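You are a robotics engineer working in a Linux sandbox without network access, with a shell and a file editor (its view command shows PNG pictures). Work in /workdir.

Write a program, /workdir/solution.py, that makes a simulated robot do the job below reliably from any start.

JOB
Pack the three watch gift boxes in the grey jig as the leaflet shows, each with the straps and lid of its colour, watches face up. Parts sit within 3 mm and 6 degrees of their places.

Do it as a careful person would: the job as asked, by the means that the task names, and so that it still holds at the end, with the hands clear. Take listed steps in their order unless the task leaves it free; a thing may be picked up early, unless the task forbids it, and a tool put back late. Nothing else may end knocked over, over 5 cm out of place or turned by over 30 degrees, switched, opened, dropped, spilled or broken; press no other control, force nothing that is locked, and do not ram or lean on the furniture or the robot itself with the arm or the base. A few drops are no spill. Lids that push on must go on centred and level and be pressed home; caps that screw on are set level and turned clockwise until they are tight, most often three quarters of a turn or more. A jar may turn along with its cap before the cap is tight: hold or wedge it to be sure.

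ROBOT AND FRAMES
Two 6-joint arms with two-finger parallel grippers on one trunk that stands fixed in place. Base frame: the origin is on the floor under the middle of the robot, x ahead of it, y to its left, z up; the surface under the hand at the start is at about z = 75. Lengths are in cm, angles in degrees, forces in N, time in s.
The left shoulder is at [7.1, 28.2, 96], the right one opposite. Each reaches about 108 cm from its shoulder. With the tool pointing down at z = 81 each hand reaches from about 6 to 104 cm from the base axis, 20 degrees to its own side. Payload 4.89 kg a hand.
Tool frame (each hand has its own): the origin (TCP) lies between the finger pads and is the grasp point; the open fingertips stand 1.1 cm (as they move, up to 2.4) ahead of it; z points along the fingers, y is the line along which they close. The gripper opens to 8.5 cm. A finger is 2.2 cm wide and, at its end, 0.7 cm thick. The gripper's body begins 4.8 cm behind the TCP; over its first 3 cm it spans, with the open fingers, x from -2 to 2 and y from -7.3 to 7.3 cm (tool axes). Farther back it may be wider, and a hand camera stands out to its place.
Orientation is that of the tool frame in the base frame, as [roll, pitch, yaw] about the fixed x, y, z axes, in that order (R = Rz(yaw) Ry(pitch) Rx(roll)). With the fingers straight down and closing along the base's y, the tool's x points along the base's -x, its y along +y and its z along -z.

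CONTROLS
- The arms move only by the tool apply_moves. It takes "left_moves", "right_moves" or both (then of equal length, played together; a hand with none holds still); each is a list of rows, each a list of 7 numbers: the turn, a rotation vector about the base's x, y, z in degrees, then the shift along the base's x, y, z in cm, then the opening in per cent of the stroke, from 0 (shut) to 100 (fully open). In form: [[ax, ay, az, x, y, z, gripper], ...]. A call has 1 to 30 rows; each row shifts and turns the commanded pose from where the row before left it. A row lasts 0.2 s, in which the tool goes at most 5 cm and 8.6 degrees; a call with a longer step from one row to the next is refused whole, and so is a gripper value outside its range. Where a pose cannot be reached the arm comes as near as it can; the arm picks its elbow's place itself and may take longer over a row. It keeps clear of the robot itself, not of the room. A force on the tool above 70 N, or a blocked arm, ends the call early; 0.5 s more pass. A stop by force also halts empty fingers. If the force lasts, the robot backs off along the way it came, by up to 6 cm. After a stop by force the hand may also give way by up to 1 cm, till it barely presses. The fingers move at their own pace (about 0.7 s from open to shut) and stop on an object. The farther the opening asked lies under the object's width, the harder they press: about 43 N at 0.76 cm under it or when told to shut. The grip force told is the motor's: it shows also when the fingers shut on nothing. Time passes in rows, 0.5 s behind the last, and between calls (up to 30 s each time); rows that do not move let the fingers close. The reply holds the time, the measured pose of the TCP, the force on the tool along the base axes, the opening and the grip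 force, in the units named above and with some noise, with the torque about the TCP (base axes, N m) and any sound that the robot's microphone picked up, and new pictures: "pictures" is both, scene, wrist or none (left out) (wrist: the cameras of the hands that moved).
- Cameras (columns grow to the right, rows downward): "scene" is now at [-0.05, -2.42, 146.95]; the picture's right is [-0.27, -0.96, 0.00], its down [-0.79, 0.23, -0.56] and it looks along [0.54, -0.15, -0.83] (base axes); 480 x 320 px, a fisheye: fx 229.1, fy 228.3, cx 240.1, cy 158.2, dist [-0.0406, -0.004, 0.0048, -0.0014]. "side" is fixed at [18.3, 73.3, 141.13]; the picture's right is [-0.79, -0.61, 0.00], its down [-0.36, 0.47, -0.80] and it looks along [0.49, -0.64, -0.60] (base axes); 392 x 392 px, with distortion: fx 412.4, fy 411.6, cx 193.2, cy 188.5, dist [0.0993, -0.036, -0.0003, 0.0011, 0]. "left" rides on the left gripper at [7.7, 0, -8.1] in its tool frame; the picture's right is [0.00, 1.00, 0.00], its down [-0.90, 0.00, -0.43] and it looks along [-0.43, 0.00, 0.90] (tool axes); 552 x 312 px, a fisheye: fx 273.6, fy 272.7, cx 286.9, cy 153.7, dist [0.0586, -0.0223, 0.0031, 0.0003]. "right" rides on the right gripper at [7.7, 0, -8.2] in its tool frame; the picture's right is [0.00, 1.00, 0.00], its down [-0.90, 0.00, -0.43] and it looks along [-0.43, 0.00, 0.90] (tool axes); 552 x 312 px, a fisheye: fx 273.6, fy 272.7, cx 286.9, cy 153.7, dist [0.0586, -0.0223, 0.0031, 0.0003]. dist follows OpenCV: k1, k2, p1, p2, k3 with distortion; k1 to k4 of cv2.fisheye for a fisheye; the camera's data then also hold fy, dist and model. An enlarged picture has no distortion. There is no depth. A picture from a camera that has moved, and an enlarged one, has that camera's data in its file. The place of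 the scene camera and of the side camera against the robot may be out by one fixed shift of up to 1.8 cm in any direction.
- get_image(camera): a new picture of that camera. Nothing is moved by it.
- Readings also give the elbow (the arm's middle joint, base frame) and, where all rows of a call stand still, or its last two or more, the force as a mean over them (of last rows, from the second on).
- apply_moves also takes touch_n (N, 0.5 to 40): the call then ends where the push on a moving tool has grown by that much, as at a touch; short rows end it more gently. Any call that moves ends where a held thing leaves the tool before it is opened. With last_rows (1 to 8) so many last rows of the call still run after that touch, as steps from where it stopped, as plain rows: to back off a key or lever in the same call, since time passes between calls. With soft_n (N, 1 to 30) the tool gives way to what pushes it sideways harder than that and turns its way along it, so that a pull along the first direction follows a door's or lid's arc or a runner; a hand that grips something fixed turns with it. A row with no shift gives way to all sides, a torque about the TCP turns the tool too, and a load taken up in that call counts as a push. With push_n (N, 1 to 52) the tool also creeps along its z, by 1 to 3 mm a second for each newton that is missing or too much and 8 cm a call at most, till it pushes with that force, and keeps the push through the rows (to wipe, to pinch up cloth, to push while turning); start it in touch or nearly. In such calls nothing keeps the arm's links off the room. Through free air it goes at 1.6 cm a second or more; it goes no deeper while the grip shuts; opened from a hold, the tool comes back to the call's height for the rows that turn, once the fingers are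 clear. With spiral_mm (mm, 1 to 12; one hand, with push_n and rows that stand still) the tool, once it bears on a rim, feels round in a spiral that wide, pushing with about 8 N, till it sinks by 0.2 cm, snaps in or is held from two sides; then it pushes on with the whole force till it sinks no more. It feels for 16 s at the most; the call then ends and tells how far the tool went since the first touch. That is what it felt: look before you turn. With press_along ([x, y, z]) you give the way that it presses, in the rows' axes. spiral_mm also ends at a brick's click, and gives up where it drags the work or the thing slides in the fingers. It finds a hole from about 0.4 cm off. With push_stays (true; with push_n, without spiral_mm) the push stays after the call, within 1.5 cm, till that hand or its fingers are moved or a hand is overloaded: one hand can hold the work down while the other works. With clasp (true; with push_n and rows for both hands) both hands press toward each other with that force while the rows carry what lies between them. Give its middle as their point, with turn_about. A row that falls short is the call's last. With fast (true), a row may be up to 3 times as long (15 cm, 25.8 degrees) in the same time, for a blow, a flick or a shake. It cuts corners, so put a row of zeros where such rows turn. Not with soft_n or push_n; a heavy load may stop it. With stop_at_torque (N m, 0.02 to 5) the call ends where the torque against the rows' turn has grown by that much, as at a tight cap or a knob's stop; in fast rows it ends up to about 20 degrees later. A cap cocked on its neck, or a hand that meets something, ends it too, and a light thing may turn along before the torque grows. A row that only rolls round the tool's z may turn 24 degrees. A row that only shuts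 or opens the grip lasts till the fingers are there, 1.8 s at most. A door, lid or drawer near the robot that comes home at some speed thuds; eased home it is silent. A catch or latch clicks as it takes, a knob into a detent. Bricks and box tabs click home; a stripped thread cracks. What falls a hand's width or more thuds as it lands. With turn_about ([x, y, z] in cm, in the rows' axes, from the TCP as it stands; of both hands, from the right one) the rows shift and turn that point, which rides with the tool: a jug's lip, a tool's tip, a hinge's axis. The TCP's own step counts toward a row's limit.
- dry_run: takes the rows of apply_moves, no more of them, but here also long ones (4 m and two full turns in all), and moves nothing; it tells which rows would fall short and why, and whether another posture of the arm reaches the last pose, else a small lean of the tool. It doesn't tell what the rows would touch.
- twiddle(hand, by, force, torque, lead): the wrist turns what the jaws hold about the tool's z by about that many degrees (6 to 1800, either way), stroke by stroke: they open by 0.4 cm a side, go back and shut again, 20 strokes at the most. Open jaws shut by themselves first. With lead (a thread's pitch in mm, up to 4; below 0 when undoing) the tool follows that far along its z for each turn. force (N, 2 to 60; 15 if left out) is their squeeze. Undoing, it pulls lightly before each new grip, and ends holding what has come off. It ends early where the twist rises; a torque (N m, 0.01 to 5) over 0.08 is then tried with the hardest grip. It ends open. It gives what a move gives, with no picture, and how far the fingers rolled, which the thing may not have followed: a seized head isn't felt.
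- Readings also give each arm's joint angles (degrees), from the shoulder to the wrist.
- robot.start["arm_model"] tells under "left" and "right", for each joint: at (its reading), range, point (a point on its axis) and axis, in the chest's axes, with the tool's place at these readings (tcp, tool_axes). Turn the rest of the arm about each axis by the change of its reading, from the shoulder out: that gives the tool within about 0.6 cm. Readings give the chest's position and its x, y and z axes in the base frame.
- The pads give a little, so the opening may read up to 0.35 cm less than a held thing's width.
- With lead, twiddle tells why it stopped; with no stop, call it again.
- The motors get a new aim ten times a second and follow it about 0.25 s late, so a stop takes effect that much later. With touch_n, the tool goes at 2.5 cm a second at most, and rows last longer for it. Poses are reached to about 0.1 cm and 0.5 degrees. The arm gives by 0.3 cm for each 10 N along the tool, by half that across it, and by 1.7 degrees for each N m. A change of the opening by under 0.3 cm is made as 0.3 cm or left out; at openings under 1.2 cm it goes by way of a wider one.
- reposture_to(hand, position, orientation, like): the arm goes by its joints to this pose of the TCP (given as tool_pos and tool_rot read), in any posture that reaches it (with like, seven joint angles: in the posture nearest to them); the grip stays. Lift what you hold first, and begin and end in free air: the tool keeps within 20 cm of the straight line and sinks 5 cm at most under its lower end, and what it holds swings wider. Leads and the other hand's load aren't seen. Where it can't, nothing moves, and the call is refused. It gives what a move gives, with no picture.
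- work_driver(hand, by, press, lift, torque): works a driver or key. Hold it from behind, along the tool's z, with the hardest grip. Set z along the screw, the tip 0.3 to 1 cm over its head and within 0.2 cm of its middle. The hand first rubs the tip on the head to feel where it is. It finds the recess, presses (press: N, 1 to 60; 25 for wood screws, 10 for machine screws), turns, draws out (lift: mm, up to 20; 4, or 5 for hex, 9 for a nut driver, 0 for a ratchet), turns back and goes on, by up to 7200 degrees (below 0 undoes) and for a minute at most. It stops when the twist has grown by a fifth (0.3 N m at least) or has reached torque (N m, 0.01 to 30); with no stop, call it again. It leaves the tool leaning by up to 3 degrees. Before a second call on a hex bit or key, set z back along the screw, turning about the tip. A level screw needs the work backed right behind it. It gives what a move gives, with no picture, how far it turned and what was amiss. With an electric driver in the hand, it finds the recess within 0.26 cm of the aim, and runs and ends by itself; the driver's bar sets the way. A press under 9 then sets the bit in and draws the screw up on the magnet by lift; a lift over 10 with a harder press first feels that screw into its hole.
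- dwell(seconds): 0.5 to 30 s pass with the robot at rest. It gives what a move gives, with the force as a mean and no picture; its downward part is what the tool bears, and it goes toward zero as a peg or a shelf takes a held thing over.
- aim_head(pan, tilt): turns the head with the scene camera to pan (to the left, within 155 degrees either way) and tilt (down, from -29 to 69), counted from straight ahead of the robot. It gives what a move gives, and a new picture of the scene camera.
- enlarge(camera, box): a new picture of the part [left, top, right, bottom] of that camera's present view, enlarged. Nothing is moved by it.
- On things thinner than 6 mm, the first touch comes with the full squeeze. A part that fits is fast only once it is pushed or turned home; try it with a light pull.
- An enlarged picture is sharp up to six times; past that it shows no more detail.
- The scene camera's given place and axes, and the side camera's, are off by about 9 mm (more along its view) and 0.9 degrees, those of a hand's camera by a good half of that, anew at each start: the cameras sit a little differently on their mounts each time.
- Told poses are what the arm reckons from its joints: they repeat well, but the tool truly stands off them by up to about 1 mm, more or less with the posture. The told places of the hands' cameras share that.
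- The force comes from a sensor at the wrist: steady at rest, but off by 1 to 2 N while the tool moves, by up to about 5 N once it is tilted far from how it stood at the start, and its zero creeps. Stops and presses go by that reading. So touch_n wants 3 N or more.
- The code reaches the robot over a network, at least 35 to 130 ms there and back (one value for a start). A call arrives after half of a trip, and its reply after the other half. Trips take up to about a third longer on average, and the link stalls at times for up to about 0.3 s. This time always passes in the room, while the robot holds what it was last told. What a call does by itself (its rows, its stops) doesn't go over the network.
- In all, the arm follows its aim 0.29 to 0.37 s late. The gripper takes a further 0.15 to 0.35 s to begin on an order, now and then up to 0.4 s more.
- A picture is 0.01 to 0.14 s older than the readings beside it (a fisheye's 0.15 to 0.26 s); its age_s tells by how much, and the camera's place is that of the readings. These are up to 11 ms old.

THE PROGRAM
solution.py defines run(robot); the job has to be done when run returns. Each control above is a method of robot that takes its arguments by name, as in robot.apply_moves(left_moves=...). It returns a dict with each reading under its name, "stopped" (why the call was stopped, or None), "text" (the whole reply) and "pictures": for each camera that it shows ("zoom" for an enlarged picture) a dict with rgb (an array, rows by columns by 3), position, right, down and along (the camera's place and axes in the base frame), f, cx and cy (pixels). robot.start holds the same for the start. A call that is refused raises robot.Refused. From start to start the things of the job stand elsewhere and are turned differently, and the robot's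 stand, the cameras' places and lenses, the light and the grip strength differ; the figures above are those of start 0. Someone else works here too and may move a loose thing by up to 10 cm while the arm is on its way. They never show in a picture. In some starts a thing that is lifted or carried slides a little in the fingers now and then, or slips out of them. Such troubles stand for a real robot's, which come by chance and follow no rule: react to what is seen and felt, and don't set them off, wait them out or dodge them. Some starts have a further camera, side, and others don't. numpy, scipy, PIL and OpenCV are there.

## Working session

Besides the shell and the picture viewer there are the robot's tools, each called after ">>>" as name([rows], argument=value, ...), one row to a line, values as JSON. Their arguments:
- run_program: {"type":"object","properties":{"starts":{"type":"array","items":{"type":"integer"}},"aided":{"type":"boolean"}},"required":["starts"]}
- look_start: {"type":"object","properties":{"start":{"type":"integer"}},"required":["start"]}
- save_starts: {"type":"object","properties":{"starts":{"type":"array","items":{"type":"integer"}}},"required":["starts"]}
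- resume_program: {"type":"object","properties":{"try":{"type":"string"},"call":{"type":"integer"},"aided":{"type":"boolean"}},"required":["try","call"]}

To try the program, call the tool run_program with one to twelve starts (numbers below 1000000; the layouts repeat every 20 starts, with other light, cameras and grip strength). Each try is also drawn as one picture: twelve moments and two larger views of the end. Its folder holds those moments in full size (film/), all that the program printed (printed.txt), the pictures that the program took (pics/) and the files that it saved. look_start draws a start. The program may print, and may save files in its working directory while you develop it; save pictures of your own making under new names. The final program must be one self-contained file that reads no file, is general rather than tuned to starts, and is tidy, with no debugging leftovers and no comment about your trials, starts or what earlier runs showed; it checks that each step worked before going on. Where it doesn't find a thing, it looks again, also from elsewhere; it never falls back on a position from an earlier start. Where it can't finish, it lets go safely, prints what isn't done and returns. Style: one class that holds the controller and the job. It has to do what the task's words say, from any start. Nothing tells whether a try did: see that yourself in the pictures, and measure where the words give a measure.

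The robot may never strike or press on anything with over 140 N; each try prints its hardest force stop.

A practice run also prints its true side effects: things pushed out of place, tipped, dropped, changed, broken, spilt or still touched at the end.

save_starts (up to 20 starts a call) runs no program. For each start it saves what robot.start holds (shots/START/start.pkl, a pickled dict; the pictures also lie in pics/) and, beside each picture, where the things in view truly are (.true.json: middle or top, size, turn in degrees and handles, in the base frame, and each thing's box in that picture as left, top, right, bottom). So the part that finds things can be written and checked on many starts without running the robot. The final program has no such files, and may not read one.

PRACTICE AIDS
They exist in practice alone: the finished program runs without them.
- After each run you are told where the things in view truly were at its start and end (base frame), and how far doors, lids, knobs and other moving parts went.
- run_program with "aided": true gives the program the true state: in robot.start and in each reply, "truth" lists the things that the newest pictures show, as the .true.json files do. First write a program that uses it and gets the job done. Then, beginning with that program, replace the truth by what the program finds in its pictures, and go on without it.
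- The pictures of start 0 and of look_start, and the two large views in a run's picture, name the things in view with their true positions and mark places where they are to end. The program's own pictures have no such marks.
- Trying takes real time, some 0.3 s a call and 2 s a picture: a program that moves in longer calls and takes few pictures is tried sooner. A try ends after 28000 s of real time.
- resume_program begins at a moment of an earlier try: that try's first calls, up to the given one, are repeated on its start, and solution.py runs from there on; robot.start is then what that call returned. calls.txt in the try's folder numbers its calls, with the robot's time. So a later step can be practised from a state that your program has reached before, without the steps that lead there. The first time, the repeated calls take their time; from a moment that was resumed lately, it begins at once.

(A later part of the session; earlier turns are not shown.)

```bash
cd /workdir && wc -l part_*.py && cat part_ctrl.py
```

```text
 1018 part_ctrl.py
  298 part_find.py
  434 part_vision.py
 1750 total


# ---------------------------------------------------------------- the arms

ARM_BASE_X, ARM_BASE_Y, SHOULDER_Z = 6.0, 42.0, 96.0
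ARM_LENGTH, WRIST_HEIGHT, WRIST_BACK, WRIST_ASIDE = 81.4, 24.2, 10.0, 13.4
EASY_STRETCH, FULL_STRETCH = 0.975, 0.995
SIDE = {'left': 1, 'right': -1}


def wrap(angle):
    return (angle + 180) % 360 - 180


def arm_heading(hand, where):
    """The yaw of the plane in which the arm bends when its hand is at this pose."""
    x, y = carry(where, (0, 0, WRIST_HEIGHT))[:2] - (ARM_BASE_X, SIDE[hand] * ARM_BASE_Y)
    return np.degrees(np.arctan2(y, x) + SIDE[hand] * np.arcsin(min(WRIST_ASIDE / np.hypot(x, y), 1)))


def inner_wrist(hand, where):
    """How far out and up from the shoulder the forearm ends when the hand is at this pose."""
    plane = pose(ARM_BASE_X, SIDE[hand] * ARM_BASE_Y, SHOULDER_Z, arm_heading(hand, where))
    local = np.linalg.inv(plane) @ where
    wrist, up = carry(local, (0, 0, WRIST_HEIGHT))[[0, 2]], local[[0, 2], 2]
    return wrist + WRIST_BACK * np.array([-up[1], up[0]]) / np.linalg.norm(up)


def stretch(hand, where):
    """The share of the arm's length that this pose takes."""
    return np.linalg.norm(inner_wrist(hand, where)) / ARM_LENGTH


def unwound(hand, where):
    """The pose's coordinates, with the yaw that the wrist can turn to without winding up."""
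    values, heading = coordinates(where), arm_heading(hand, where)
    values[3] = heading + wrap(values[3] - heading)
    return values


def reachable(hand, where):
    """Whether the arm gets to this pose with its joints well within their ranges and its forearm off the table."""
    heading = arm_heading(hand, where)
    outward, _, upward = where[:3, 2] @ pose(yaw=heading)[:3, :3]
    return (-0.55 * outward < stretch(hand, where) < FULL_STRETCH and abs(unwound(hand, where)[3] - heading) < 171
            and upward > np.cos(np.radians(STEEPEST)) and inner_wrist(hand, where)[1] + SHOULDER_Z > TABLE_Z + 11)


def drawn_in(hand, where):
    """The pose, shifted toward the arm's base as far as it takes to keep the elbow bent."""
    way = np.array([ARM_BASE_X, SIDE[hand] * ARM_BASE_Y]) - where[:2, 3]
    while stretch(hand, where) > EASY_STRETCH + 0.008:
        where = pose(*0.3 * way / np.linalg.norm(way)) @ where
    return where


def raised(where, height):
    return pose(z=height) @ where


def whole(values, step):
    return np.rint(values / step) * step


def finger_points(gap):
    """Points on the outside of the fingers and their links, in the hand's frame."""
    inner, tip = gap / 2, -tip_reach(gap)
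    rings = ((1.1, 0.0, 0.75, 0.0), (1.1, 0.0, 1.2, 1.8), (1.6, 0.3, 2.4, 3.6), (2.2, 0.0, 3.3, 5.6))
    points = np.vstack([corners(np.linspace(-half, half, 3), (inner + near, inner + far), (tip + up,))
                        for half, near, far, up in rings])
    return np.vstack([points, points * (1, -1, 1)])


def hand_points(gap):
    """Points on the outside of the fingers, the gripper, its camera and the wrist, in the hand's frame."""
    parts = [finger_points(gap), corners((-2.2, 2.2), np.linspace(-4, 4, 5), (4.5,)),
             corners(np.linspace(-10.5, -4.5, 5), (-2.6, 0, 2.6), (5.5, 11))]
    angles = np.radians(np.arange(0, 360, 20))
    parts += [np.c_[radius * np.cos(angles), radius * np.sin(angles), np.full(len(angles), z)]
              for radius, z in ((4.2, 7.5), (5.0, 14), (6.0, 19), (6.0, 26))]
    return np.vstack(parts)


def clearance(points, things):
    """How far points stay off all these things, given as (shape, pose); below zero if one lies inside."""
    least = np.inf
    for shape, where in things:
        x, y, z = ((points - where[:3, 3]) @ where[:3, :3]).T
        aside = outline_distance(x - shape.middle, y, shape.length / 2, shape.width / 2, shape.radius)
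        least = min(least, np.maximum(aside, z - shape.height).min())
    return least


# ---------------------------------------------------------------- the job

# seat: the height of the packed part over the jig's plate.  rim: that of what lies under the fingertips then.
# depth: how far the fingertips reach down the part's side.  fall: how far it may drop into its seat.
# on: the part that takes it.  along: its place there.  turns: the ways in which it may lie.
STEPS = {kind: SimpleNamespace(**dict(zip(('seat', 'rim', 'depth', 'fall', 'on', 'along', 'turns'), values)))
         for kind, values in {
    'bottom': (0.0, 0.55, 1.3, 0.3, None, 0.0, (0, 180)),
    'straps': (0.15, 1.9, 0.85, 1.8, 'bottom', 0.0, (0,)),
    'inlay': (1.15, 1.9, 1.15, 0.45, 'bottom', 0.0, (0,)),
    'watch': (2.75, 3.15, 0.95, 0.55, 'inlay', POCKETS['watch'][0], (0,)),
    'charger': (2.75, 3.15, 0.8, 0.6, 'inlay', POCKETS['charger'][0], range(0, 360, 15)),
    'lid': (1.9, 1.9, 1.9, 0.4, 'inlay', 0.0, (0, 180))}.items()}
SHIFT_STEP, TURN_STEP = 0.1, 0.5    # the arm's smallest steps
SQUEEZE = 0.35                      # how far under a part's width the fingers are told to go
CLOSING_SAG = 0.06                  # how far a part sinks in the fingers as they close
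TOUCH = 4.0                         # the force, in N, that counts as a touch
HOVER = 7.0                         # the height from which a part is looked at
SHUT = 1.3                          # the opening with which parts are pushed
STEEP = 32                          # the hand is levelled for long moves when it is tilted by more
RUN_UP = 0.5                        # the gap between fingers and part before a push
ATTEMPTS = 12                       # for each part
PROBES = ((0, 0), (0, 0), (0.1, 0), (-0.1, 0), (0, 0.1), (0, -0.1),
          (0.1, 0.1), (-0.1, -0.1), (0.1, -0.1), (-0.1, 0.1))


class Packer:
    """Drives the two arms and packs the boxes."""

    def __init__(self, robot):
        np.set_printoptions(suppress=True, linewidth=200)  #DBG
        self.robot = robot
        self.reading = robot.start
        self.opening = {hand: STROKE for hand in HANDS}
        self.lens = {hand: robot.start['pictures'][hand] for hand in HANDS}
        self.mount = {hand: np.linalg.inv(self.where(hand)) @ self.camera_of(self.lens[hand]) for hand in HANDS}
        self.correction = {hand: np.eye(4) for hand in HANDS}
        self.gain = {hand: np.ones(3, np.float32) for hand in HANDS}
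        self.focus = {hand: 1.0 for hand in HANDS}
        self.jig = {}
        self.leaflet = None
        self.floor = TABLE_Z
        self.active = None
        self.held = None
        self.loose = []
        self.nests = []
        self.free_places = []
        self.refusals = []
        self.came_from = None
        self.mishap = False
        self.wary = False

    # ------------------------------------------------------------ moving

    def where(self, hand):
        matrix = pose(*self.reading[hand + '_tool_pos'], *self.reading[hand + '_tool_rot'][::-1])
        matrix[:3, :3] = matrix[:3, :3] @ TOOL_TO_HAND
        return matrix

    def move(self, hand, goals, speed=4.5, rest=0, **options):
        """Goes straight from goal to goal, at about speed cm a row.  False if the arm didn't get there.

        Once the arm has run into something, every move is made slowly and ends at a touch.
        """
        if self.wary:
            options.setdefault('touch_n', 20)
        here, self.came_from = self.where(hand), self.where(hand)[:2, 3]
        track = [unwound(hand, here)]
        for goal in goals:
            start, change = track[-1], unwound(hand, goal) - track[-1]
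            count = int(np.ceil(max(np.linalg.norm(change[:3]) / speed, np.abs(change[3:]).sum() / 7.6, 0.5)))
            paces = np.array([0.4] + [1.0] * count + [0.4] if count > 1 and speed > 1 else [1.0] * count)
            track += [start + change * part for part in np.cumsum(paces) / paces.sum()]
        rows, places = [], []
        for values in track[1:] + track[-1:] * rest:
            goal = pose(*values)
            turn = whole(Rotation.from_matrix(goal[:3, :3] @ here[:3, :3].T).as_rotvec(degrees=True), TURN_STEP)
            shift = whole(goal[:3, 3] - here[:3, 3], SHIFT_STEP)
            here[:3, :3] = Rotation.from_rotvec(turn, degrees=True).as_matrix() @ here[:3, :3]
            here[:3, 3] += shift
            rows.append(np.round([*turn, *shift, 100 * self.opening[hand] / STROKE], 3).tolist())
            places.append(here[:3, 3].copy())
        for first in range(0, len(rows), 30):
            self.reading = self.robot.apply_moves(**{hand + '_moves': rows[first:first + 30]}, **options)
            if self.reading['stopped']:
                if 'as much as was asked' not in self.reading['stopped']: print('   STOP', self.reading['stopped'], self.reading[hand + '_tool_pos'], self.reading[hand + '_finger_gap'], self.reading[hand + '_grip_force'], self.reading['t'])  #DBG
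                self.wary |= 'touch_n' not in options and (self.held is None or self.holding(hand))
                return False
            if np.linalg.norm(self.where(hand)[:3, 3] - places[:first + 30][-1]) > 0.6:
                print('   SHORT', hand, places[:first + 30][-1], self.reading[hand + '_tool_pos'], self.reading[hand + '_tool_rot'], self.reading[hand + '_joint angles'], self.reading['text'].split('\n')[0][:260])  #DBG
                return False
        return True

    def settle(self, hand, goal):
        """Takes out what is left of the way to a pose that has just been moved to."""
        if np.abs(self.where(hand)[:2, 3] - goal[:2, 3]).max() < 0.6 * SHIFT_STEP:
            return True
        return self.move(hand, [goal], rest=1)

    def holding(self, hand):
        return self.reading[hand + '_grip_force'] > 1.5

    def set_opening(self, hand, gap):
        self.opening[hand] = min(gap, STROKE)
        row = [0, 0, 0, 0, 0, 0, 100 * self.opening[hand] / STROKE]
        self.reading = self.robot.apply_moves(**{hand + '_moves': [row] * 3})

    def leaflet_gap(self, where, gap, load=()):
        """How far the hand at this pose, and the points of its load, stay off the leaflet."""
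        if self.leaflet is None:
            return np.inf
        points = np.vstack([hand_points(gap), np.reshape(load, (-1, 3))])
        x, y, z = carry(np.linalg.inv(self.leaflet) @ where, points).T
        front = (z * LEAFLET_LEAN - x * LEAFLET_HEIGHT) / np.hypot(LEAFLET_LEAN, LEAFLET_HEIGHT)
        return np.max([front, np.abs(y) - LEAFLET_HALF_WIDTH, z - LEAFLET_HEIGHT], 0).min()

    def load_points(self):
        return carry(self.held.grip, self.held.shape.points[::4]) if self.held else np.zeros((0, 3))

    def packed_things(self, hand, nests):
        """The parts in these nests and the jig under them, as (shape, pose), from the top down."""
        return [(SHAPES[kind], self.jig[hand] @ nest.packed[kind])
                for nest in nests for kind in reversed(nest.packed)] + [(JIG, self.jig[hand])]

    def things(self, hand, but=None):
        """All that is known to lie on the table, as (shape, pose)."""
        if not self.nests:
            return []
        guides = [(GUIDE, self.jig[hand] @ nest.place @ pose(*place))
                  for nest in self.nests for place in corners((-5.5, 5.5), (-2.2, 2.2), (0,))]
        loose = [(part.shape, part.pose) for part in self.loose if part is not but]
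        return loose + self.packed_things(hand, self.nests) + guides

    def travel_height(self, hand, way):
        """The lowest height of the TCP at which the hand and its load pass over the parts on this way of poses."""
        outline = np.vstack([hand_points(self.opening[hand]), self.load_points()])
        points = np.vstack([carry(raised(where, -where[2, 3]), outline) for where in way])
        drop = -points[:, 2].min()
        low = points[points[:, 2] < 6 - drop, :2]
        tops = [carry(where, solid(shape))[:, 2].max() for shape, where in self.things(hand)
                if clearance(np.c_[low, np.full(len(low), where[2, 3])], [(shape, where)]) < 3]
        return max([self.floor + 2.0] + tops) + drop + (1.4 if self.held else 2.0)

    def travel(self, hand, goal):
        """Goes up, across and down to a pose: round the leaflet if that is in the way, and not steeply tilted."""
        self.take_turn(hand)
        start, end = unwound(hand, self.where(hand)), unwound(hand, goal)
        stops = [start, end]
        if np.hypot(*np.array(stops)[:, 4:].T).max() > STEEP and np.abs(end - start)[:4].max() > 15:
            stops = [np.r_[values[:4], 0, 0] for values in stops]
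        across = np.linspace(*(np.r_[values[:2], max(start[2], end[2]), values[3:]] for values in stops), 30)
        gaps = [self.leaflet_gap(pose(*values), self.opening[hand], self.load_points()) for values in across]
        if min(gaps) < min(gaps[0] - 0.2, gaps[-1] - 0.2, 2.5):
            safe = carry(self.leaflet, corners((-13,), (-30, 30), (0,)))[:, 0].min()
            stops[1:1] = [np.r_[min(values[0], safe), values[1:]] for values in stops]
        stops = [start, *stops, end]
        way = [pose(*values) for a, b in zip(stops, stops[1:]) for values in np.linspace(a, b, 20)]
        height = max(start[2], end[2], self.travel_height(hand, way))
        stops = [pose(*values[:2], height, *values[3:]) for values in stops]
        stops = [unwound(hand, drawn_in(hand, stop) if stretch(hand, stop) > FULL_STRETCH else stop)
                 for stop in stops] + [end]
        stops = [b for a, b in zip([start] + stops, stops) if np.abs(b - a).max() > 0.05] or [end]
        return self.move(hand, [pose(*values) for values in stops], speed=3.5 if self.held else 4.7, rest=2)

    def hovering(self, hand, where):
        """The pose, raised or lowered to where the hand and its load are just clear of the parts."""
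        return drawn_in(hand, raised(where, self.travel_height(hand, [where]) + 0.1 - where[2, 3]))

    def take_turn(self, hand):
        """Gets the other arm out of the way before this one works."""
        if self.active not in (None, hand):
            self.park(self.active)
            if self.active:
                raise RuntimeError('the %s arm could not be drawn back' % self.active)
        self.active = hand

    def park(self, hand):
        self.active = hand
        if any(self.travel(hand, pose(48, SIDE[hand] * 48, 98)) for _ in range(3)):
            self.active = None

    # ------------------------------------------------------------ looking

    @staticmethod
    def camera_of(picture):
        matrix = pose(*picture['position'])
        matrix[:3, :3] = Rotation.from_matrix(np.c_[picture['right'], picture['down'], picture['along']]).as_matrix()
        return matrix

    def look(self, hand, points=None):
        """An enlarged picture from the hand's camera: of the square that holds these points, or the largest."""
        lens = self.lens[hand]
        height, width = lens['rgb'].shape[:2]
        middle, half = np.array([lens['cx'], height / 2]), height / 2
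        if points is not None:
            local = carry(np.linalg.inv(self.where(hand) @ self.mount[hand] @ self.correction[hand]), points)
< truncated lines 295-770 >
... pose that puts the held part in its seat, turned the handiest of the ways it may lie."""
        poses = [seat @ pose(yaw=turn) @ np.linalg.inv(self.held.grip) for turn in STEPS[self.held.kind].turns]
        return min(poses, key=lambda where: abs(coordinates(where)[3]) + 1000 * (not reachable(hand, where)))

    def bring(self, hand, nest, goal):
        """Carries the held part to a pose over its nest, from one end rather than across the other boxes."""
        jig = self.jig[hand]
        start, end = (carry(np.linalg.inv(jig), (where @ self.held.grip)[:3, 3])[:2]
                      for where in (self.where(hand), goal))
        others = [other.place[1, 3] for other in self.nests if other is not nest and other.packed]
        lane = 11.0 if self.held.shape.length > 5 else 9.5

        def stop(point):
            return self.hovering(hand, pose(*jig[:3, :2] @ (point - end)) @ goal)

        def cost(route):
            points = np.vstack([np.linspace(a, b, 30) for a, b in zip([start] + route, route + [end])])
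            steps = np.linalg.norm(np.diff(points, axis=0), axis=1)
            x, y = points[1:].T
            risky = sum(outline_distance(x, y - other, 6, 2.7) < 3 for other in others)
            risky = risky + (np.abs(x) < 7) * (np.abs(np.abs(y - end[1]) - 2.7) < 1.5) * bool(nest.packed)
            return (steps * (1 + 6 * risky)).sum() + 1000 * any(
                self.leaflet_gap(stop(point), self.held.width, self.load_points()) < 1.5 for point in route)

        routes = [[]]
        for x in (-lane, lane - 2, lane):
            gate = np.array([x, end[1]])
            routes += [[gate], [np.array([x, np.clip(start[1], -17, 17)]), gate]]
        route = min(routes, key=cost)
        print('   route', np.round(route).tolist())  #DBG
        stops = [stop(point) for point in route + [end]]
        return all(self.travel(hand, where) and self.holding(hand) for where in stops)

    def remeasure(self, hand, nest, kind, views, turn):
        """Brings the pose of a packed box or inlay up to date, as what goes into it may shift it within its play."""
        shape, stored = SHAPES[kind], self.jig[hand] @ nest.packed[kind]
        hidden = [carry(where, other.points) for other, where in self.packed_things(hand, self.nests)
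                  if where[2, 3] + other.height > stored[2, 3] + shape.height + 0.1]
        views = [without(view, hidden) for view in views]
        if kind == 'inlay':
            views += [brown_only(view) for view in views]
        where, support = locate(shape, views, stored, (0.1, 0.1, 0, turn, 0, 0), (0.25, 0.25, 0, turn, 0, 0),
                                shape.height - 0.1)
        print('   base', offset(stored, where).round(2)[[0, 1, 3]], round(support, 2), turn)  #DBG
        if support > 0.4 and np.abs(offset(self.seat_of(hand, nest, kind), where)[:2]).max() < 0.2:
            nest.packed[kind] = np.linalg.inv(self.jig[hand]) @ where

    def aim(self, hand, nest):
        """From just over the nest, measures the held part and what takes it.  False if the part is lost.

        A long part is held a little beyond its place, so that the camera looks straight down on the end of the box.
        """
        kind, shape, on = self.held.kind, self.held.shape, STEPS[self.held.kind].on
        seat = self.seat_of(hand, nest, kind)
        goal = self.hand_pose_for(hand, seat)
        end = carry(np.linalg.inv(goal), seat[:3, 3])[0] - SHAPES[on].length / 2 if on and shape.length > 5 else -np.inf
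        camera = (self.mount[hand] @ self.correction[hand])[0, 3]
        goal = pose(*goal[:3, 3], coordinates(goal)[3]) @ pose(np.clip(end - camera, 0, 2.5))
        if not (self.bring(hand, nest, goal) and self.measure_grip(hand)):
            return False
        if on:
            shown = np.minimum(solid(SHAPES[on]), (0 if shape.length > 5 else np.inf, np.inf, np.inf))
            view = self.look(hand, carry(self.base_of(hand, nest, kind), shown))
            self.remeasure(hand, nest, on, [without(view, [carry(view.hand @ self.held.grip, shape.points)])], 0.3)
        return True

    def put_in(self, hand, nest):
        """Lowers the held part into its place, feeling round a little if it catches.  False if it didn't go in."""
        kind, shape, step = self.held.kind, self.held.shape, STEPS[self.held.kind]
        plate = self.jig[hand][2, 3] + PLATE_HEIGHT
        entry = max([step.rim] + [where[2, 3] - PLATE_HEIGHT + SHAPES[other].height
                                  for other, where in nest.packed.items() if kind == 'lid']) - step.seat
        leeway = 0.0
        for probe in PROBES:
            if not (self.holding(hand) and self.aim(hand, nest)):
                return False
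            seat = self.seat_of(hand, nest, kind)
            goal = self.hand_pose_for(hand, seat @ pose(*probe) @ pose(leeway))
            tips = carry(goal, finger_points(self.held.width))[:, 2].min()
            short = max(plate + step.rim + 0.07 - tips, 0)
            if short > step.fall or goal[2, 2] < np.cos(np.radians(30)):
                return False
            above = raised(goal, entry + 0.4)
            if not (self.move(hand, [raised(above, 0.6), above], speed=0.5, touch_n=2 * TOUCH)
                    and self.settle(hand, above)):
                continue
            arrived = self.move(hand, [raised(goal, short or -0.25)], speed=0.1, touch_n=TOUCH)
            print('   down', offset(goal, self.where(hand)).round(2), 'short', round(short, 2), bool(self.reading['stopped']), self.reading[hand + '_ft_force'], self.reading[hand + '_grip_force'])  #DBG
            if not self.holding(hand):
                return False
            if arrived or self.where(hand)[2, 3] - goal[2, 3] < max(short + 0.1, min(0.55 * entry, 0.35)):
                self.measure_grip(hand, lowest=np.clip(step.rim - step.seat - short, 0.1, shape.height - 0.1))
                underside = carry(np.linalg.inv(seat) @ self.where(hand) @ self.held.grip, solid(shape)[::2])
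                caught_end, _, highest = underside[np.argmax(underside[:, 2])]
                if highest < (short + 0.4 if short else 0.23):
                    return True
                print('   nudge: tipped', round(highest, 2), round(caught_end))  #DBG
                leeway = -0.05 * np.sign(caught_end)
            self.move(hand, [above], speed=0.5)
        return False

    def put_back(self, hand):
        """Sets the held part down where the table has become free."""
        here, things = self.where(hand), self.things(hand)
        outline = np.vstack([self.load_points(), hand_points(self.held.width + 1)])

        def cost(goal):
            room = min(clearance(carry(goal, outline), things), self.leaflet_gap(goal, STROKE) - 1)
            change = unwound(hand, goal) - unwound(hand, here)
            return 200 * max(0.8 - room, 0) + 0.2 * np.linalg.norm(change[:2]) + 0.03 * abs(change[3])

        goals = [place @ pose(yaw=turn) @ np.linalg.inv(self.held.grip)
                 for place in self.free_places for turn in range(0, 360, 30)]
        goals = [goal for goal in goals if reachable(hand, goal) and stretch(hand, raised(goal, HOVER)) < 0.97]
        if goals:
            print('   put back at', coordinates(min(goals, key=cost)).round(1))  #DBG
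            self.travel(hand, raised(min(goals, key=cost), 2.5))
        if self.holding(hand):
            height = carry(self.where(hand), outline)[:, 2].min() - self.floor
            self.move(hand, [raised(self.where(hand), -height - 1.0)], speed=0.2, touch_n=TOUCH)

    def release(self, hand):
        """Lets go and lifts the hand.  Returns where the part should be: under it or, if it fell, a little way back."""
        place, back = (self.where(hand) @ self.held.grip)[:2, 3], self.came_from - self.where(hand)[:2, 3]
        if not self.holding(hand):
            place = place + back * min(1, 3.5 / (np.linalg.norm(back) + 1e-9))
        self.set_opening(hand, self.held.width + 0.9)
        self.held = None
        self.move(hand, [self.where(hand) @ pose(z=2.5)], speed=0.9)
        return place

    def inspect(self, hand, nest, kind, aside=0):
        """Measures a part in or about its seat, and notes it as packed if it sits right.  None if it isn't there."""
        shape, step = SHAPES[kind], STEPS[kind]
        seat = self.seat_of(hand, nest, kind)
        nest.packed.pop(kind, None)
        self.opening[hand] = STROKE
        views, surroundings = [], []
        for x, y in ((3, 0),) if shape.length > 5 else ((0, -3), (0, 3)):
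            self.travel(hand, drawn_in(hand, seat @ pose(x, y + aside, shape.height + HOVER)))
            views.append(self.look_closely(hand, shape, seat, 0.7))
            surroundings.append(views[-1] if shape.length > 5
                                else self.look_closely(hand, SHAPES[step.on], self.base_of(hand, nest, kind)))
        turning, lowest = kind != 'charger', np.clip(step.rim - step.seat, 0.1, shape.height - 0.1)
        level, level_support = locate(shape, views, seat, (0.1, 0.1, 0.1, turning, 0.5, 0.5),
                                      (0.2, 0.2, 0, 2 * turning, 0, 0), lowest)
        where, support = locate(shape, views, seat, (0.3, 0.3, 0.3, 3 * turning, 4, 4),
                                (0.7, 0.7, 0.6, 5 * turning, 0, 0), lowest)
        print('   level', offset(seat, level).round(2), round(level_support, 2), 'free', offset(seat, where).round(2), round(support, 2))  #DBG
        if support < level_support + 0.03:
            where, support = level, level_support
        part = judge(views[0], kind, where, support)
        miss = offset(seat, where)
        print('   inspect', miss.round(2), round(support, 2), part and round(part.score - part.support, 2))  #DBG
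        if part is None or part.colour not in (None, nest.colour) or support < 0.35 or part.score < 1:
            return None
        limits = (0.4, 0.4, 0.22, 4, 1.5, 3) if shape.length > 5 else (0.4, 0.4, 0.28, 4, 4, 4)
        part.flat = False
        if (np.abs(miss) < limits).all():
            nest.packed[kind] = np.linalg.inv(self.jig[hand]) @ seat @ pose(miss[0], miss[1], 0, miss[3])
            if kind in ('straps', 'watch', 'charger'):
                self.remeasure(hand, nest, step.on, surroundings, 1.0)
            if kind != 'straps' and self.off_centre(hand, nest, kind) > 0.24:
                del nest.packed[kind]
        return part

    def off_centre(self, hand, nest, kind):
        return np.hypot(*offset(self.seat_of(hand, nest, kind), self.jig[hand] @ nest.packed[kind])[:2])

    def trace(self, hand, nest, kind, place):
        """Finds out what has become of a part that was last at this place."""
        colour = nest.colour if kind in COLOURED else None
        seat = self.seat_of(hand, nest, kind)
        part = None
        if np.linalg.norm(place - seat[:2, 3]) < 1.5:
            part = self.inspect(hand, nest, kind) or self.inspect(hand, nest, kind, aside=5 * SIDE[hand])
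        if kind not in nest.packed:
            stray = self.search_round(kind, colour, place, far=part is None)
            if stray and np.linalg.norm(stray.pose[:3, 3] - seat[:3, 3]) < 0.7:
                part = self.inspect(self.active, nest, kind)
            if stray and (part is None or stray.score > part.score - 0.1) and kind not in nest.packed:
                part = stray
        for _ in range(3):
            if kind == 'straps' and kind in nest.packed and self.off_centre(self.active, nest, kind) > 0.17:
                print('   nudge')  #DBG
                self.drag(self.active, part, (self.seat_of(self.active, nest, kind) - part.pose)[:2, 3])
                part = self.inspect(self.active, nest, kind)
        if kind not in nest.packed:
            self.note_stray(part, colour)

    def pack(self, nest, kind):
        """Makes one attempt at getting a part into its place."""
        print(kind, nest.colour, self.reading['t'])  #DBG
        part = self.find(kind, nest.colour if kind in COLOURED else None)
        nest.attempts[kind] += 1 if part else ATTEMPTS
        if part and self.pick(part, nest):
            hand = self.active
            if not self.put_in(hand, nest) and self.holding(hand):
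                self.put_back(hand)
            self.trace(hand, nest, kind, self.release(hand))

    def recheck(self):
        """Looks again at the uppermost packed parts, which a fallen part may have disturbed."""
        for nest in self.nests:
            kinds = list(nest.packed)
            for kind in kinds[3:] if kinds[-1:] in (['watch'], ['charger']) else kinds[-1:]:
                print('   recheck', kind, nest.colour)  #DBG
                hand = self.hand_for((self.jig[HANDS[0]] @ nest.place)[:2, 3])
                self.trace(hand, nest, kind, self.seat_of(hand, nest, kind)[:2, 3])

    def missing(self):
        """The steps that are left, in their order, as (nest, kind)."""
        return [(nest, kind) for kind in STEPS for nest in self.nests if kind not in nest.packed]

    def run(self):
        try:
            self.survey()
            while steps := [(nest, kind) for nest, kind in self.missing()
                            if max(nest.attempts.values(), default=0) < ATTEMPTS]:
                nest, kind = steps[0]
                self.pack(nest, kind)
                if self.mishap and kind in nest.packed:
                    self.mishap = False
                    self.recheck()
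        except (RuntimeError, ValueError, self.robot.Refused) as trouble:
            print('Not done:', trouble)
            if self.held:
                self.put_back(self.active)
                self.release(self.active)
        for nest, kind in self.missing():
            print('Not done: the %s of the %s box' % (kind, nest.colour))
        if self.nests and not self.missing():
            print('All three boxes are packed.')
        if self.active:
            self.park(self.active)

    def dbg_view(self, view):  #DBG
        import pickle  #DBG
        self.dbg_n = getattr(self, 'dbg_n', 0) + 1  #DBG
        print('   [v%d]' % self.dbg_n, end='')  #DBG
        with open('views.pkl', 'ab') as f:  #DBG
            lean = lambda p: p and SimpleNamespace(**{**vars(p), 'shape': None})  #DBG
            pickle.dump(dict(n=self.dbg_n, view={k: v for k, v in vars(view).items() if k not in ('rgb', 'smooth', 'clear')}, held=lean(self.held), jig=self.jig, leaflet=self.leaflet, nests=self.nests, gain=self.gain, focus=self.focus, correction=self.correction, loose=[lean(p) for p in self.loose], more=dict(free_places=self.free_places), t=self.reading['t'], truth=self.dbg_truth), f)  #DBG


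def print(*a, **k):  #DBG
    import builtins  #DBG
    with open('log.txt', 'a') as f:  #DBG
        builtins.print(*a, **k, file=f)  #DBG
    if str(a[0]).startswith(('Not done', 'All three')): builtins.print(*a)  #DBG


def run(robot):
    Packer(robot).run()
```

```bash
cd /workdir && cat part_find.py
```

```text
# ---------------------------------------------------------------- finding things

def top_view(views, names, z, middle, half_size, cell):
    """The materials on a level square as seen from above, and a last layer that tells which cells show."""
    steps = np.arange(-half_size, half_size + cell / 2, cell)
    points = corners(middle[0] + steps, middle[1] + steps, (z,)).reshape(len(steps), len(steps), 3)
    total, weight = np.zeros(points.shape[:2] + (len(names),), np.float32), np.zeros(points.shape[:2], np.float32)
    for view in views:
        sight = view.camera[:3, 3] - points
        steep = shows(view, points) * (sight[..., 2] / np.linalg.norm(sight, axis=2)) ** 12
        amounts = materials(view, points)
        total += np.stack([amounts[name] for name in names], -1) * steep[..., None]
        weight += steep
    layers = np.dstack([total / np.maximum(weight, 1e-9)[..., None], weight > 0]).astype(np.float32)
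    return SimpleNamespace(layers=layers, points=points, cell=cell)


def rectangles(top, inner, border, yaws):
    """For each yaw: the layers' means inside a rectangle at each cell and in a border round it."""
    size = len(top.layers)
    inner = np.array([2 * int(side / top.cell / 2) + 1 for side in inner[::-1]])
    outer = inner + 2 * int(border / top.cell)
    for yaw in yaws:
        turn = cv2.getRotationMatrix2D(((size - 1) / 2,) * 2, -yaw, 1.0)
        turned = cv2.warpAffine(top.layers, turn, (size, size))
        inside, both = (cv2.boxFilter(turned, -1, tuple(k), normalize=False, borderType=cv2.BORDER_CONSTANT)
                        for k in (inner, outer))
        means = inside / inner.prod(), (both - inside) / (outer.prod() - inner.prod())
        yield yaw, *(cv2.warpAffine(m, turn, (size, size), flags=cv2.WARP_INVERSE_MAP | cv2.INTER_LINEAR)
                     for m in means)


def peaks(scores_by_yaw, points, span, least):
    """The peaks in layers of scores, given for each yaw, as (layer, x, y, yaw), best first."""
    best = turns = None
    for yaw, scores in scores_by_yaw:
        if best is None:
            best, turns = scores, np.full(scores.shape, float(yaw))
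        turns[scores > best] = yaw
        best = np.maximum(best, scores)
    cells = np.argwhere((best == maximum_filter(best, (span, span, 1))) & (best > least))
    return [(k, *points[i, j, :2], turns[i, j, k]) for i, j, k in sorted(cells, key=lambda cell: -best[tuple(cell)])]


def best_rectangles(top, inner, border, yaws, rate, least):
    """The peaks of rate(inside, border), which gives some layers of scores."""
    scores = ((yaw, rate(inside, around)) for yaw, inside, around in rectangles(top, inner, border, yaws))
    return peaks(scores, top.points, int(min(inner) / top.cell), least)


def edge_field(image):
    """The edges in an image as complex numbers of length up to 1, whose angle is twice that of the edge's normal."""
    along_rows, along_columns = np.gradient(cv2.GaussianBlur(image, (0, 0), 1.0), axis=(0, 1))
    field = ((along_rows + 1j * along_columns) ** 2).sum(2)
    return field / (np.abs(field) + 0.05)


def top_edges(shape):
    return (shape.above[:, 2] == 1) & (shape.below[:, 2] == -1) | (shape.points[:, 2] == shape.rim)


def best_outlines(view, shape, floor, middle, radius, yaws, least):
    """The peaks of how well the picture's edges run along those on the top of a shape that lies at this height."""
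    cell = 0.2 if shape.length > 5 else 0.13
    steps = np.arange(-radius - shape.length / 2, radius + shape.length / 2, cell)
    points = corners(middle[0] + steps, middle[1] + steps, (floor + shape.height,)).reshape(len(steps), len(steps), 3)
    blur = 0.5 * cell * pixels_per_cm(view, points[len(steps) // 2])
    image = sample(cv2.GaussianBlur(np.sqrt(view.rgb + np.float32(20)), (0, 0), blur), project(view, points))
    field = edge_field(image) * shows(view, points)
    used = top_edges(shape)
    half = int(np.hypot(shape.length, shape.width) / 2 / cell) + 1

    def scores(yaw):
        kernel = np.zeros((2 * half + 1,) * 2, np.complex64)
        cells = np.rint(carry(pose(yaw=yaw), shape.points[used])[:, :2] / cell).astype(int) + half
        np.add.at(kernel, tuple(cells.T), -(carry(pose(yaw=yaw), shape.tangents[used]) @ (1, 1j, 0)) ** 2 / used.sum())
        return sum(cv2.filter2D(part(field).copy(), -1, part(kernel).copy()) for part in (np.real, np.imag))[..., None]

    return peaks(((yaw, scores(yaw)) for yaw in yaws), points, int(0.7 * shape.width / cell), least)


def find_fixtures(views):
    """The rough poses of the jig and of the leaflet behind it, or None."""
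    top = top_view(views, ['green'], TABLE_Z + 0.3, (68, 0), 60, 0.4)

    def like_jig(inside, around):
        return around[..., :1] - 2 * inside[..., :1] - (1 - inside[..., 1:])

    def like_leaflet(inside, around):
        return around[..., :1] / np.maximum(around[..., 1:], 0.5) - 2 * inside[..., :1] - (inside[..., 1:] < 0.5)

    for _, x, y, yaw in best_rectangles(top, (15.4, 28.9), 2.0, range(-30, 31, 2), like_jig, 0.45)[:1]:
        jig = pose(x, y, TABLE_Z, yaw) @ pose(PLATE_SHIFT)
        for _, x, y, yaw in best_rectangles(top, (5.0, 42.0), 1.6, range(-30, 31, 2), like_leaflet, 0.2):
            if 9 < x - jig[0, 3] < 32 and abs(y - jig[1, 3]) < 25:
                return jig, pose(x, y, TABLE_Z, yaw) @ pose(-2.5)
    return None


def leaflet_block(leaflet):
    points = np.vstack([corners((0, 1.35 * LEAFLET_LEAN), (-LEAFLET_HALF_WIDTH, LEAFLET_HALF_WIDTH), (0,)),
                        corners((LEAFLET_LEAN,), (-LEAFLET_HALF_WIDTH, LEAFLET_HALF_WIDTH), (LEAFLET_HEIGHT,))])
    return carry(leaflet, points)


def ways_round(kind):
    """The turns that leave a part's outline much as it is, but not its face."""
    return {'straps': (0, 180), 'inlay': (0, 180), 'watch': (0, 180, 90, 270)}.get(kind, (0,))


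def examine(view, kinds, guess):
    """Which of these kinds of part lies flat about here, and exactly how.  None if none of them fits."""
    parts = []
    for kind in kinds:
        shape = SHAPES[kind]
        ranges = (1.2, 1.2, 0, 9, 0, 0) if shape.length > 5 else (0.6, 0.6, 0, 15 * (kind == 'watch'), 0, 0)
        spread = (0.3, 0.3, 0.15, 5 * (kind != 'charger'), 0, 0)
        for turn in ways_round(kind):
            if has_colour(view, kind, guess @ pose(yaw=turn), 0.7):
                where, support = locate(shape, [view], guess @ pose(yaw=turn), spread, ranges, tries=1)
                if kind == 'bottom' and support > 0.3:
                    where, support = locate(shape, [view], where, spread, (0.4, 0.4, 0, 2, 0, 0), tries=2)
                parts.append(judge(view, kind, where, support))
        if any(part and part.score > 1.4 for part in parts):
            break
    return max(filter(None, parts), key=lambda part: part.score, default=None)


def has_colour(view, kind, where, leniency=1.0):
    """Whether the top at this pose shows a colour that such a part has."""
    def amount(material):
        return share(view, SHAPES[kind], where, material) / leniency

    if kind == 'watch':
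        return amount('neutral') + amount('blue') > 0.8
    if kind == 'charger':
        return amount('white') > 0.7
    return tint(view, SHAPES[kind], where) in (('brown',) if kind == 'inlay' else COLOURS)


def judge(view, kind, where, support):
    """The part with a score, if the picture bears out its colour, edges and pattern at this pose."""
    shape = SHAPES[kind]
    if support < (0.45 if kind == 'bottom' else 0.25) or shows(view, carry(where, shape.face[::5, ::5])).mean() < 0.85:
        return None
    if kind == 'bottom':
        logo = pattern_match(view, SHAPES['lid'], where @ pose(z=shape.height - SHAPES['lid'].height))
        match = 0.7 - max(logo, 0) - 0.5 * share(view, shape, where, 'white')
    else:
        match = pattern_match(view, shape, where)
    if kind == 'watch':
        match = min(match, pattern_match(view, WATCH_CYAN, where, (-1, 0.5, 0.5))) + 0.1
    if kind == 'charger':
        match = max(match, support)
    if kind in BLANKS and bleached(view, shape, where) and locate(BLANKS[kind], [view], where, (0.1,) * 6)[1] > 0.65:
        match = 0.6 + 0.4 * match
    if match < 0.5 or share(view, shape, where, 'green') > 0.12 or not has_colour(view, kind, where):
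        return None
    return SimpleNamespace(kind=kind, colour=tint(view, shape, where) if kind in COLOURED else None, shape=shape,
                           pose=where, score=support + match, support=support, flat=True)


def find_parts(view, middle, radius, floor):
    """The parts that show whole in this picture, within radius of a point and lying flat at this height."""
    top = top_view([view], ('neutral', 'pink', 'blue', 'brown'), floor + 1.5, middle, radius + 7, 0.25)

    def long_part(inside, around):
        contrast = inside - around - (1 - around[..., 4:])
        pale = np.maximum(contrast[..., :1], 0) * np.float32([0, 1, 1, 1])
        return (contrast[..., :4] + pale) * (inside[..., :4] > 0.2)

    guesses = [(('inlay', 'lid', 'straps', 'bottom'), x, y, yaw)
               for _, x, y, yaw in best_rectangles(top, (11.8, 5.2), 1.0, range(0, 180, 6), long_part, 0.4)]
    for kind, yaws in (('charger', (0,)), ('watch', range(0, 180, 12))):
        guesses += [((kind,), x, y, yaw)
                    for _, x, y, yaw in best_outlines(view, SHAPES[kind], floor, middle, radius, yaws, 0.3)[:12]]
    parts = []
    for kinds, x, y, yaw in guesses:
        if np.hypot(x - middle[0], y - middle[1]) < radius and not any(covers(part, (x, y)) for part in parts):
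            parts += filter(None, [examine(view, kinds, pose(x, y, floor, yaw))])
    return parts


def height_map(things, middle, floor, hollow=False, grown=0.0):
    """A function that gives the height of what is known to lie under points; with hollow, open boxes are empty."""
    cell, count = 0.1, 500
    steps = (np.arange(count) - count / 2) * cell
    grid = corners(middle[0] + steps, middle[1] + steps, (floor,))
    heights = np.full(len(grid), floor, np.float32)
    for shape, where in things:
        x, y, _ = carry(np.linalg.inv(where), grid).T
        aside = outline_distance(x - shape.middle, y, shape.length / 2, shape.width / 2, shape.radius)
        inside = (aside < grown) & ~((aside < -0.15 - grown) & (hollow and shape is SHAPES['bottom']))
        heights[inside] = np.maximum(heights[inside], where[2, 3] + shape.height)
    heights = heights.reshape(count, count).T.copy()
    return lambda points: np.maximum(sample(heights, (points[..., :2] - grid[0, :2]) / cell), floor)


def find_stray(views, kind, colour, middle, radius, floor, things):
    """A fallen part near a point, which may lie askew or on other things, or None.

    Tries many poses at random, lets the likeliest creep toward the edges in the pictures and checks the best.
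    """
    shape, random = SHAPES[kind], np.random.default_rng(0)
    ground, footing = (height_map(things, middle, floor, kind not in ('bottom', 'lid'), grown) for grown in (0, 0.3))
    edges = np.flatnonzero(top_edges(shape))
    edges = edges[np.linspace(0, len(edges) - 1, 48).astype(int)]
    patch = corners(np.linspace(-0.4, 0.4, 5) * shape.length, np.linspace(-0.35, 0.35, 3) * shape.width, (0,))
    own = {'inlay': 'brown', 'watch': 'black', 'charger': 'white'}.get(kind, colour)
    size = np.degrees([2 / shape.length, 4 / shape.length, 4 / shape.width])

    def placed(trials, points):
        turns = Rotation.from_euler('ZYX', trials[:, 3:], degrees=True).as_matrix().astype(np.float32)
        turned = (turns @ np.float32(points - (0, 0, shape.height)).T).transpose(0, 2, 1)
        return turned + np.float32(trials[:, None, :3])

    def is_known(tops):
        twins = np.reshape([carry(where, (0, 0, other.height)) for other, where in things if other is shape], (-1, 3))
        return (np.linalg.norm(tops[:, None, :3] - twins, axis=2) < 0.8).any(1)

    def fields(view, blur):
        scale = 1 / (blur * pixels_per_cm(view, np.array([[*middle, floor]])))
        image = cv2.GaussianBlur(np.sqrt(view.rgb + np.float32(20)), (0, 0), 0.5 / scale)
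        field = edge_field(cv2.warpAffine(image, np.eye(2, 3) * scale, np.int32(np.array(image.shape[1::-1]) * scale)))
        return view, scale, np.float32(np.dstack([field.real, field.imag]))

    def rate(trials, maps):
        points = placed(trials, shape.points[edges])
        ends = placed(trials, shape.points[edges] + 0.1 * shape.tangents[edges])
        tops, undersides = placed(trials, patch + (0, 0, shape.height)), placed(trials, patch)
        scores = -np.clip(ground(undersides) - undersides[..., 2] - 0.45, 0, 1).mean(1) - is_known(trials)
        scores -= 0.1 * np.clip((undersides[..., 2] - footing(undersides)).min(1) - 0.7, 0, 2)
        scores -= np.cos(np.radians(trials[:, 4:])).prod(1) < np.cos(np.radians(STEEPEST))
        for view, scale, field in maps:
            pixels = project(view, points)
            along = (project(view, ends) - pixels) @ (1j, 1)
            response = -(sample(field, pixels * scale) @ (1, 1j) * np.conj(along / (np.abs(along) + 1e-9)) ** 2).real
            amounts = materials(view, tops)
            colouring = amounts[own] * shows(view, tops) - amounts['green']
            scores += ((response * shows(view, points)).mean(1) + 0.2 * colouring.mean(1)) / len(maps)
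        return scores

    def distinct(trials, scores, count):
        order = np.argsort(-scores)
        cells = np.rint(trials[order][:, [0, 1, 3]] / (1.2, 1.2, 20))
        return trials[order[np.sort(np.unique(cells, axis=0, return_index=True)[1])[:count]]]

    maps = [fields(view, 0.3 if shape.length > 5 else 0.15) for view in views]
    seeds = []
    for _ in range(12):
        trials = np.c_[middle + random.uniform(-radius, radius, (10000, 2)), np.zeros(10000),
                       random.uniform(0, 360, 10000), random.normal(0, (8, 12) if shape.length > 5 else 15, (10000, 2))]
        undersides = placed(trials, patch)
        trials[:, 2] = (ground(undersides) - undersides[..., 2]).max(1)
        seeds.append(distinct(trials, rate(trials, maps[:1]), 500))
    trials = np.vstack(seeds)
    for blur, count, rounds in ((0.3, 300, 4), (0.2, 100, 8), (0.12, 30, 16), (0.06, 12, 16)):
        blur *= 1.0 if shape.length > 5 else 0.6
        maps = [fields(view, blur) for view in views]
        trials = distinct(trials, rate(trials, maps), count)
        for _ in range(rounds):
            steps = random.normal(0, blur, (len(trials), 30, 6)) * np.r_[1, 1, 2, size]
            steps *= random.uniform(0, 2, (1, 30, 1))
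            steps[:, 0] = 0
            brood = trials[:, None] + steps
            trials = brood[np.arange(len(trials)), rate(brood.reshape(-1, 6), maps).reshape(-1, 30).argmax(1)]
    parts = []
    for values in distinct(trials, rate(trials, maps), 8):
        for turn in ways_round(kind):
            guess = pose(*values) @ pose(z=-shape.height, yaw=turn)
            spread = (0.3, 0.3, 0.3, 3 * (kind != 'charger'), 5, 5)
            where, support = locate(shape, views, guess, spread, (0.4, 0.4, 0, 0, 0, 0), tries=2)
            undersides, top = carry(where, patch), carry(where, [(0, 0, shape.height)])
            if (ground(undersides) - undersides[:, 2]).mean() > 0.6 or is_known(top).any():
                continue
            parts += [part for view in views if (part := judge(view, kind, where, support)) and part.colour == colour]
    part = max(parts, key=lambda part: part.score, default=None)
    if part:
        heights = carry(part.pose, patch)[:, 2] - floor
        part.flat = bool(np.abs(heights).max() < 0.3)
        part.score -= min(abs(heights.mean()), 0.4)
        if part.flat:
            x, y, _, yaw, _, _ = coordinates(part.pose)
            part.pose = pose(x, y, floor, yaw)
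    return part


def distance_to(part, points):
    """How far points lie outside a part's outline, seen from above."""
    shape = part.shape
    local = (np.asarray(points)[..., :2] - part.pose[:2, 3]) @ part.pose[:2, :2]
    return outline_distance(local[..., 0], local[..., 1], shape.length / 2, shape.width / 2, shape.radius)


def covers(part, point):
    return distance_to(part, point) < 0
```

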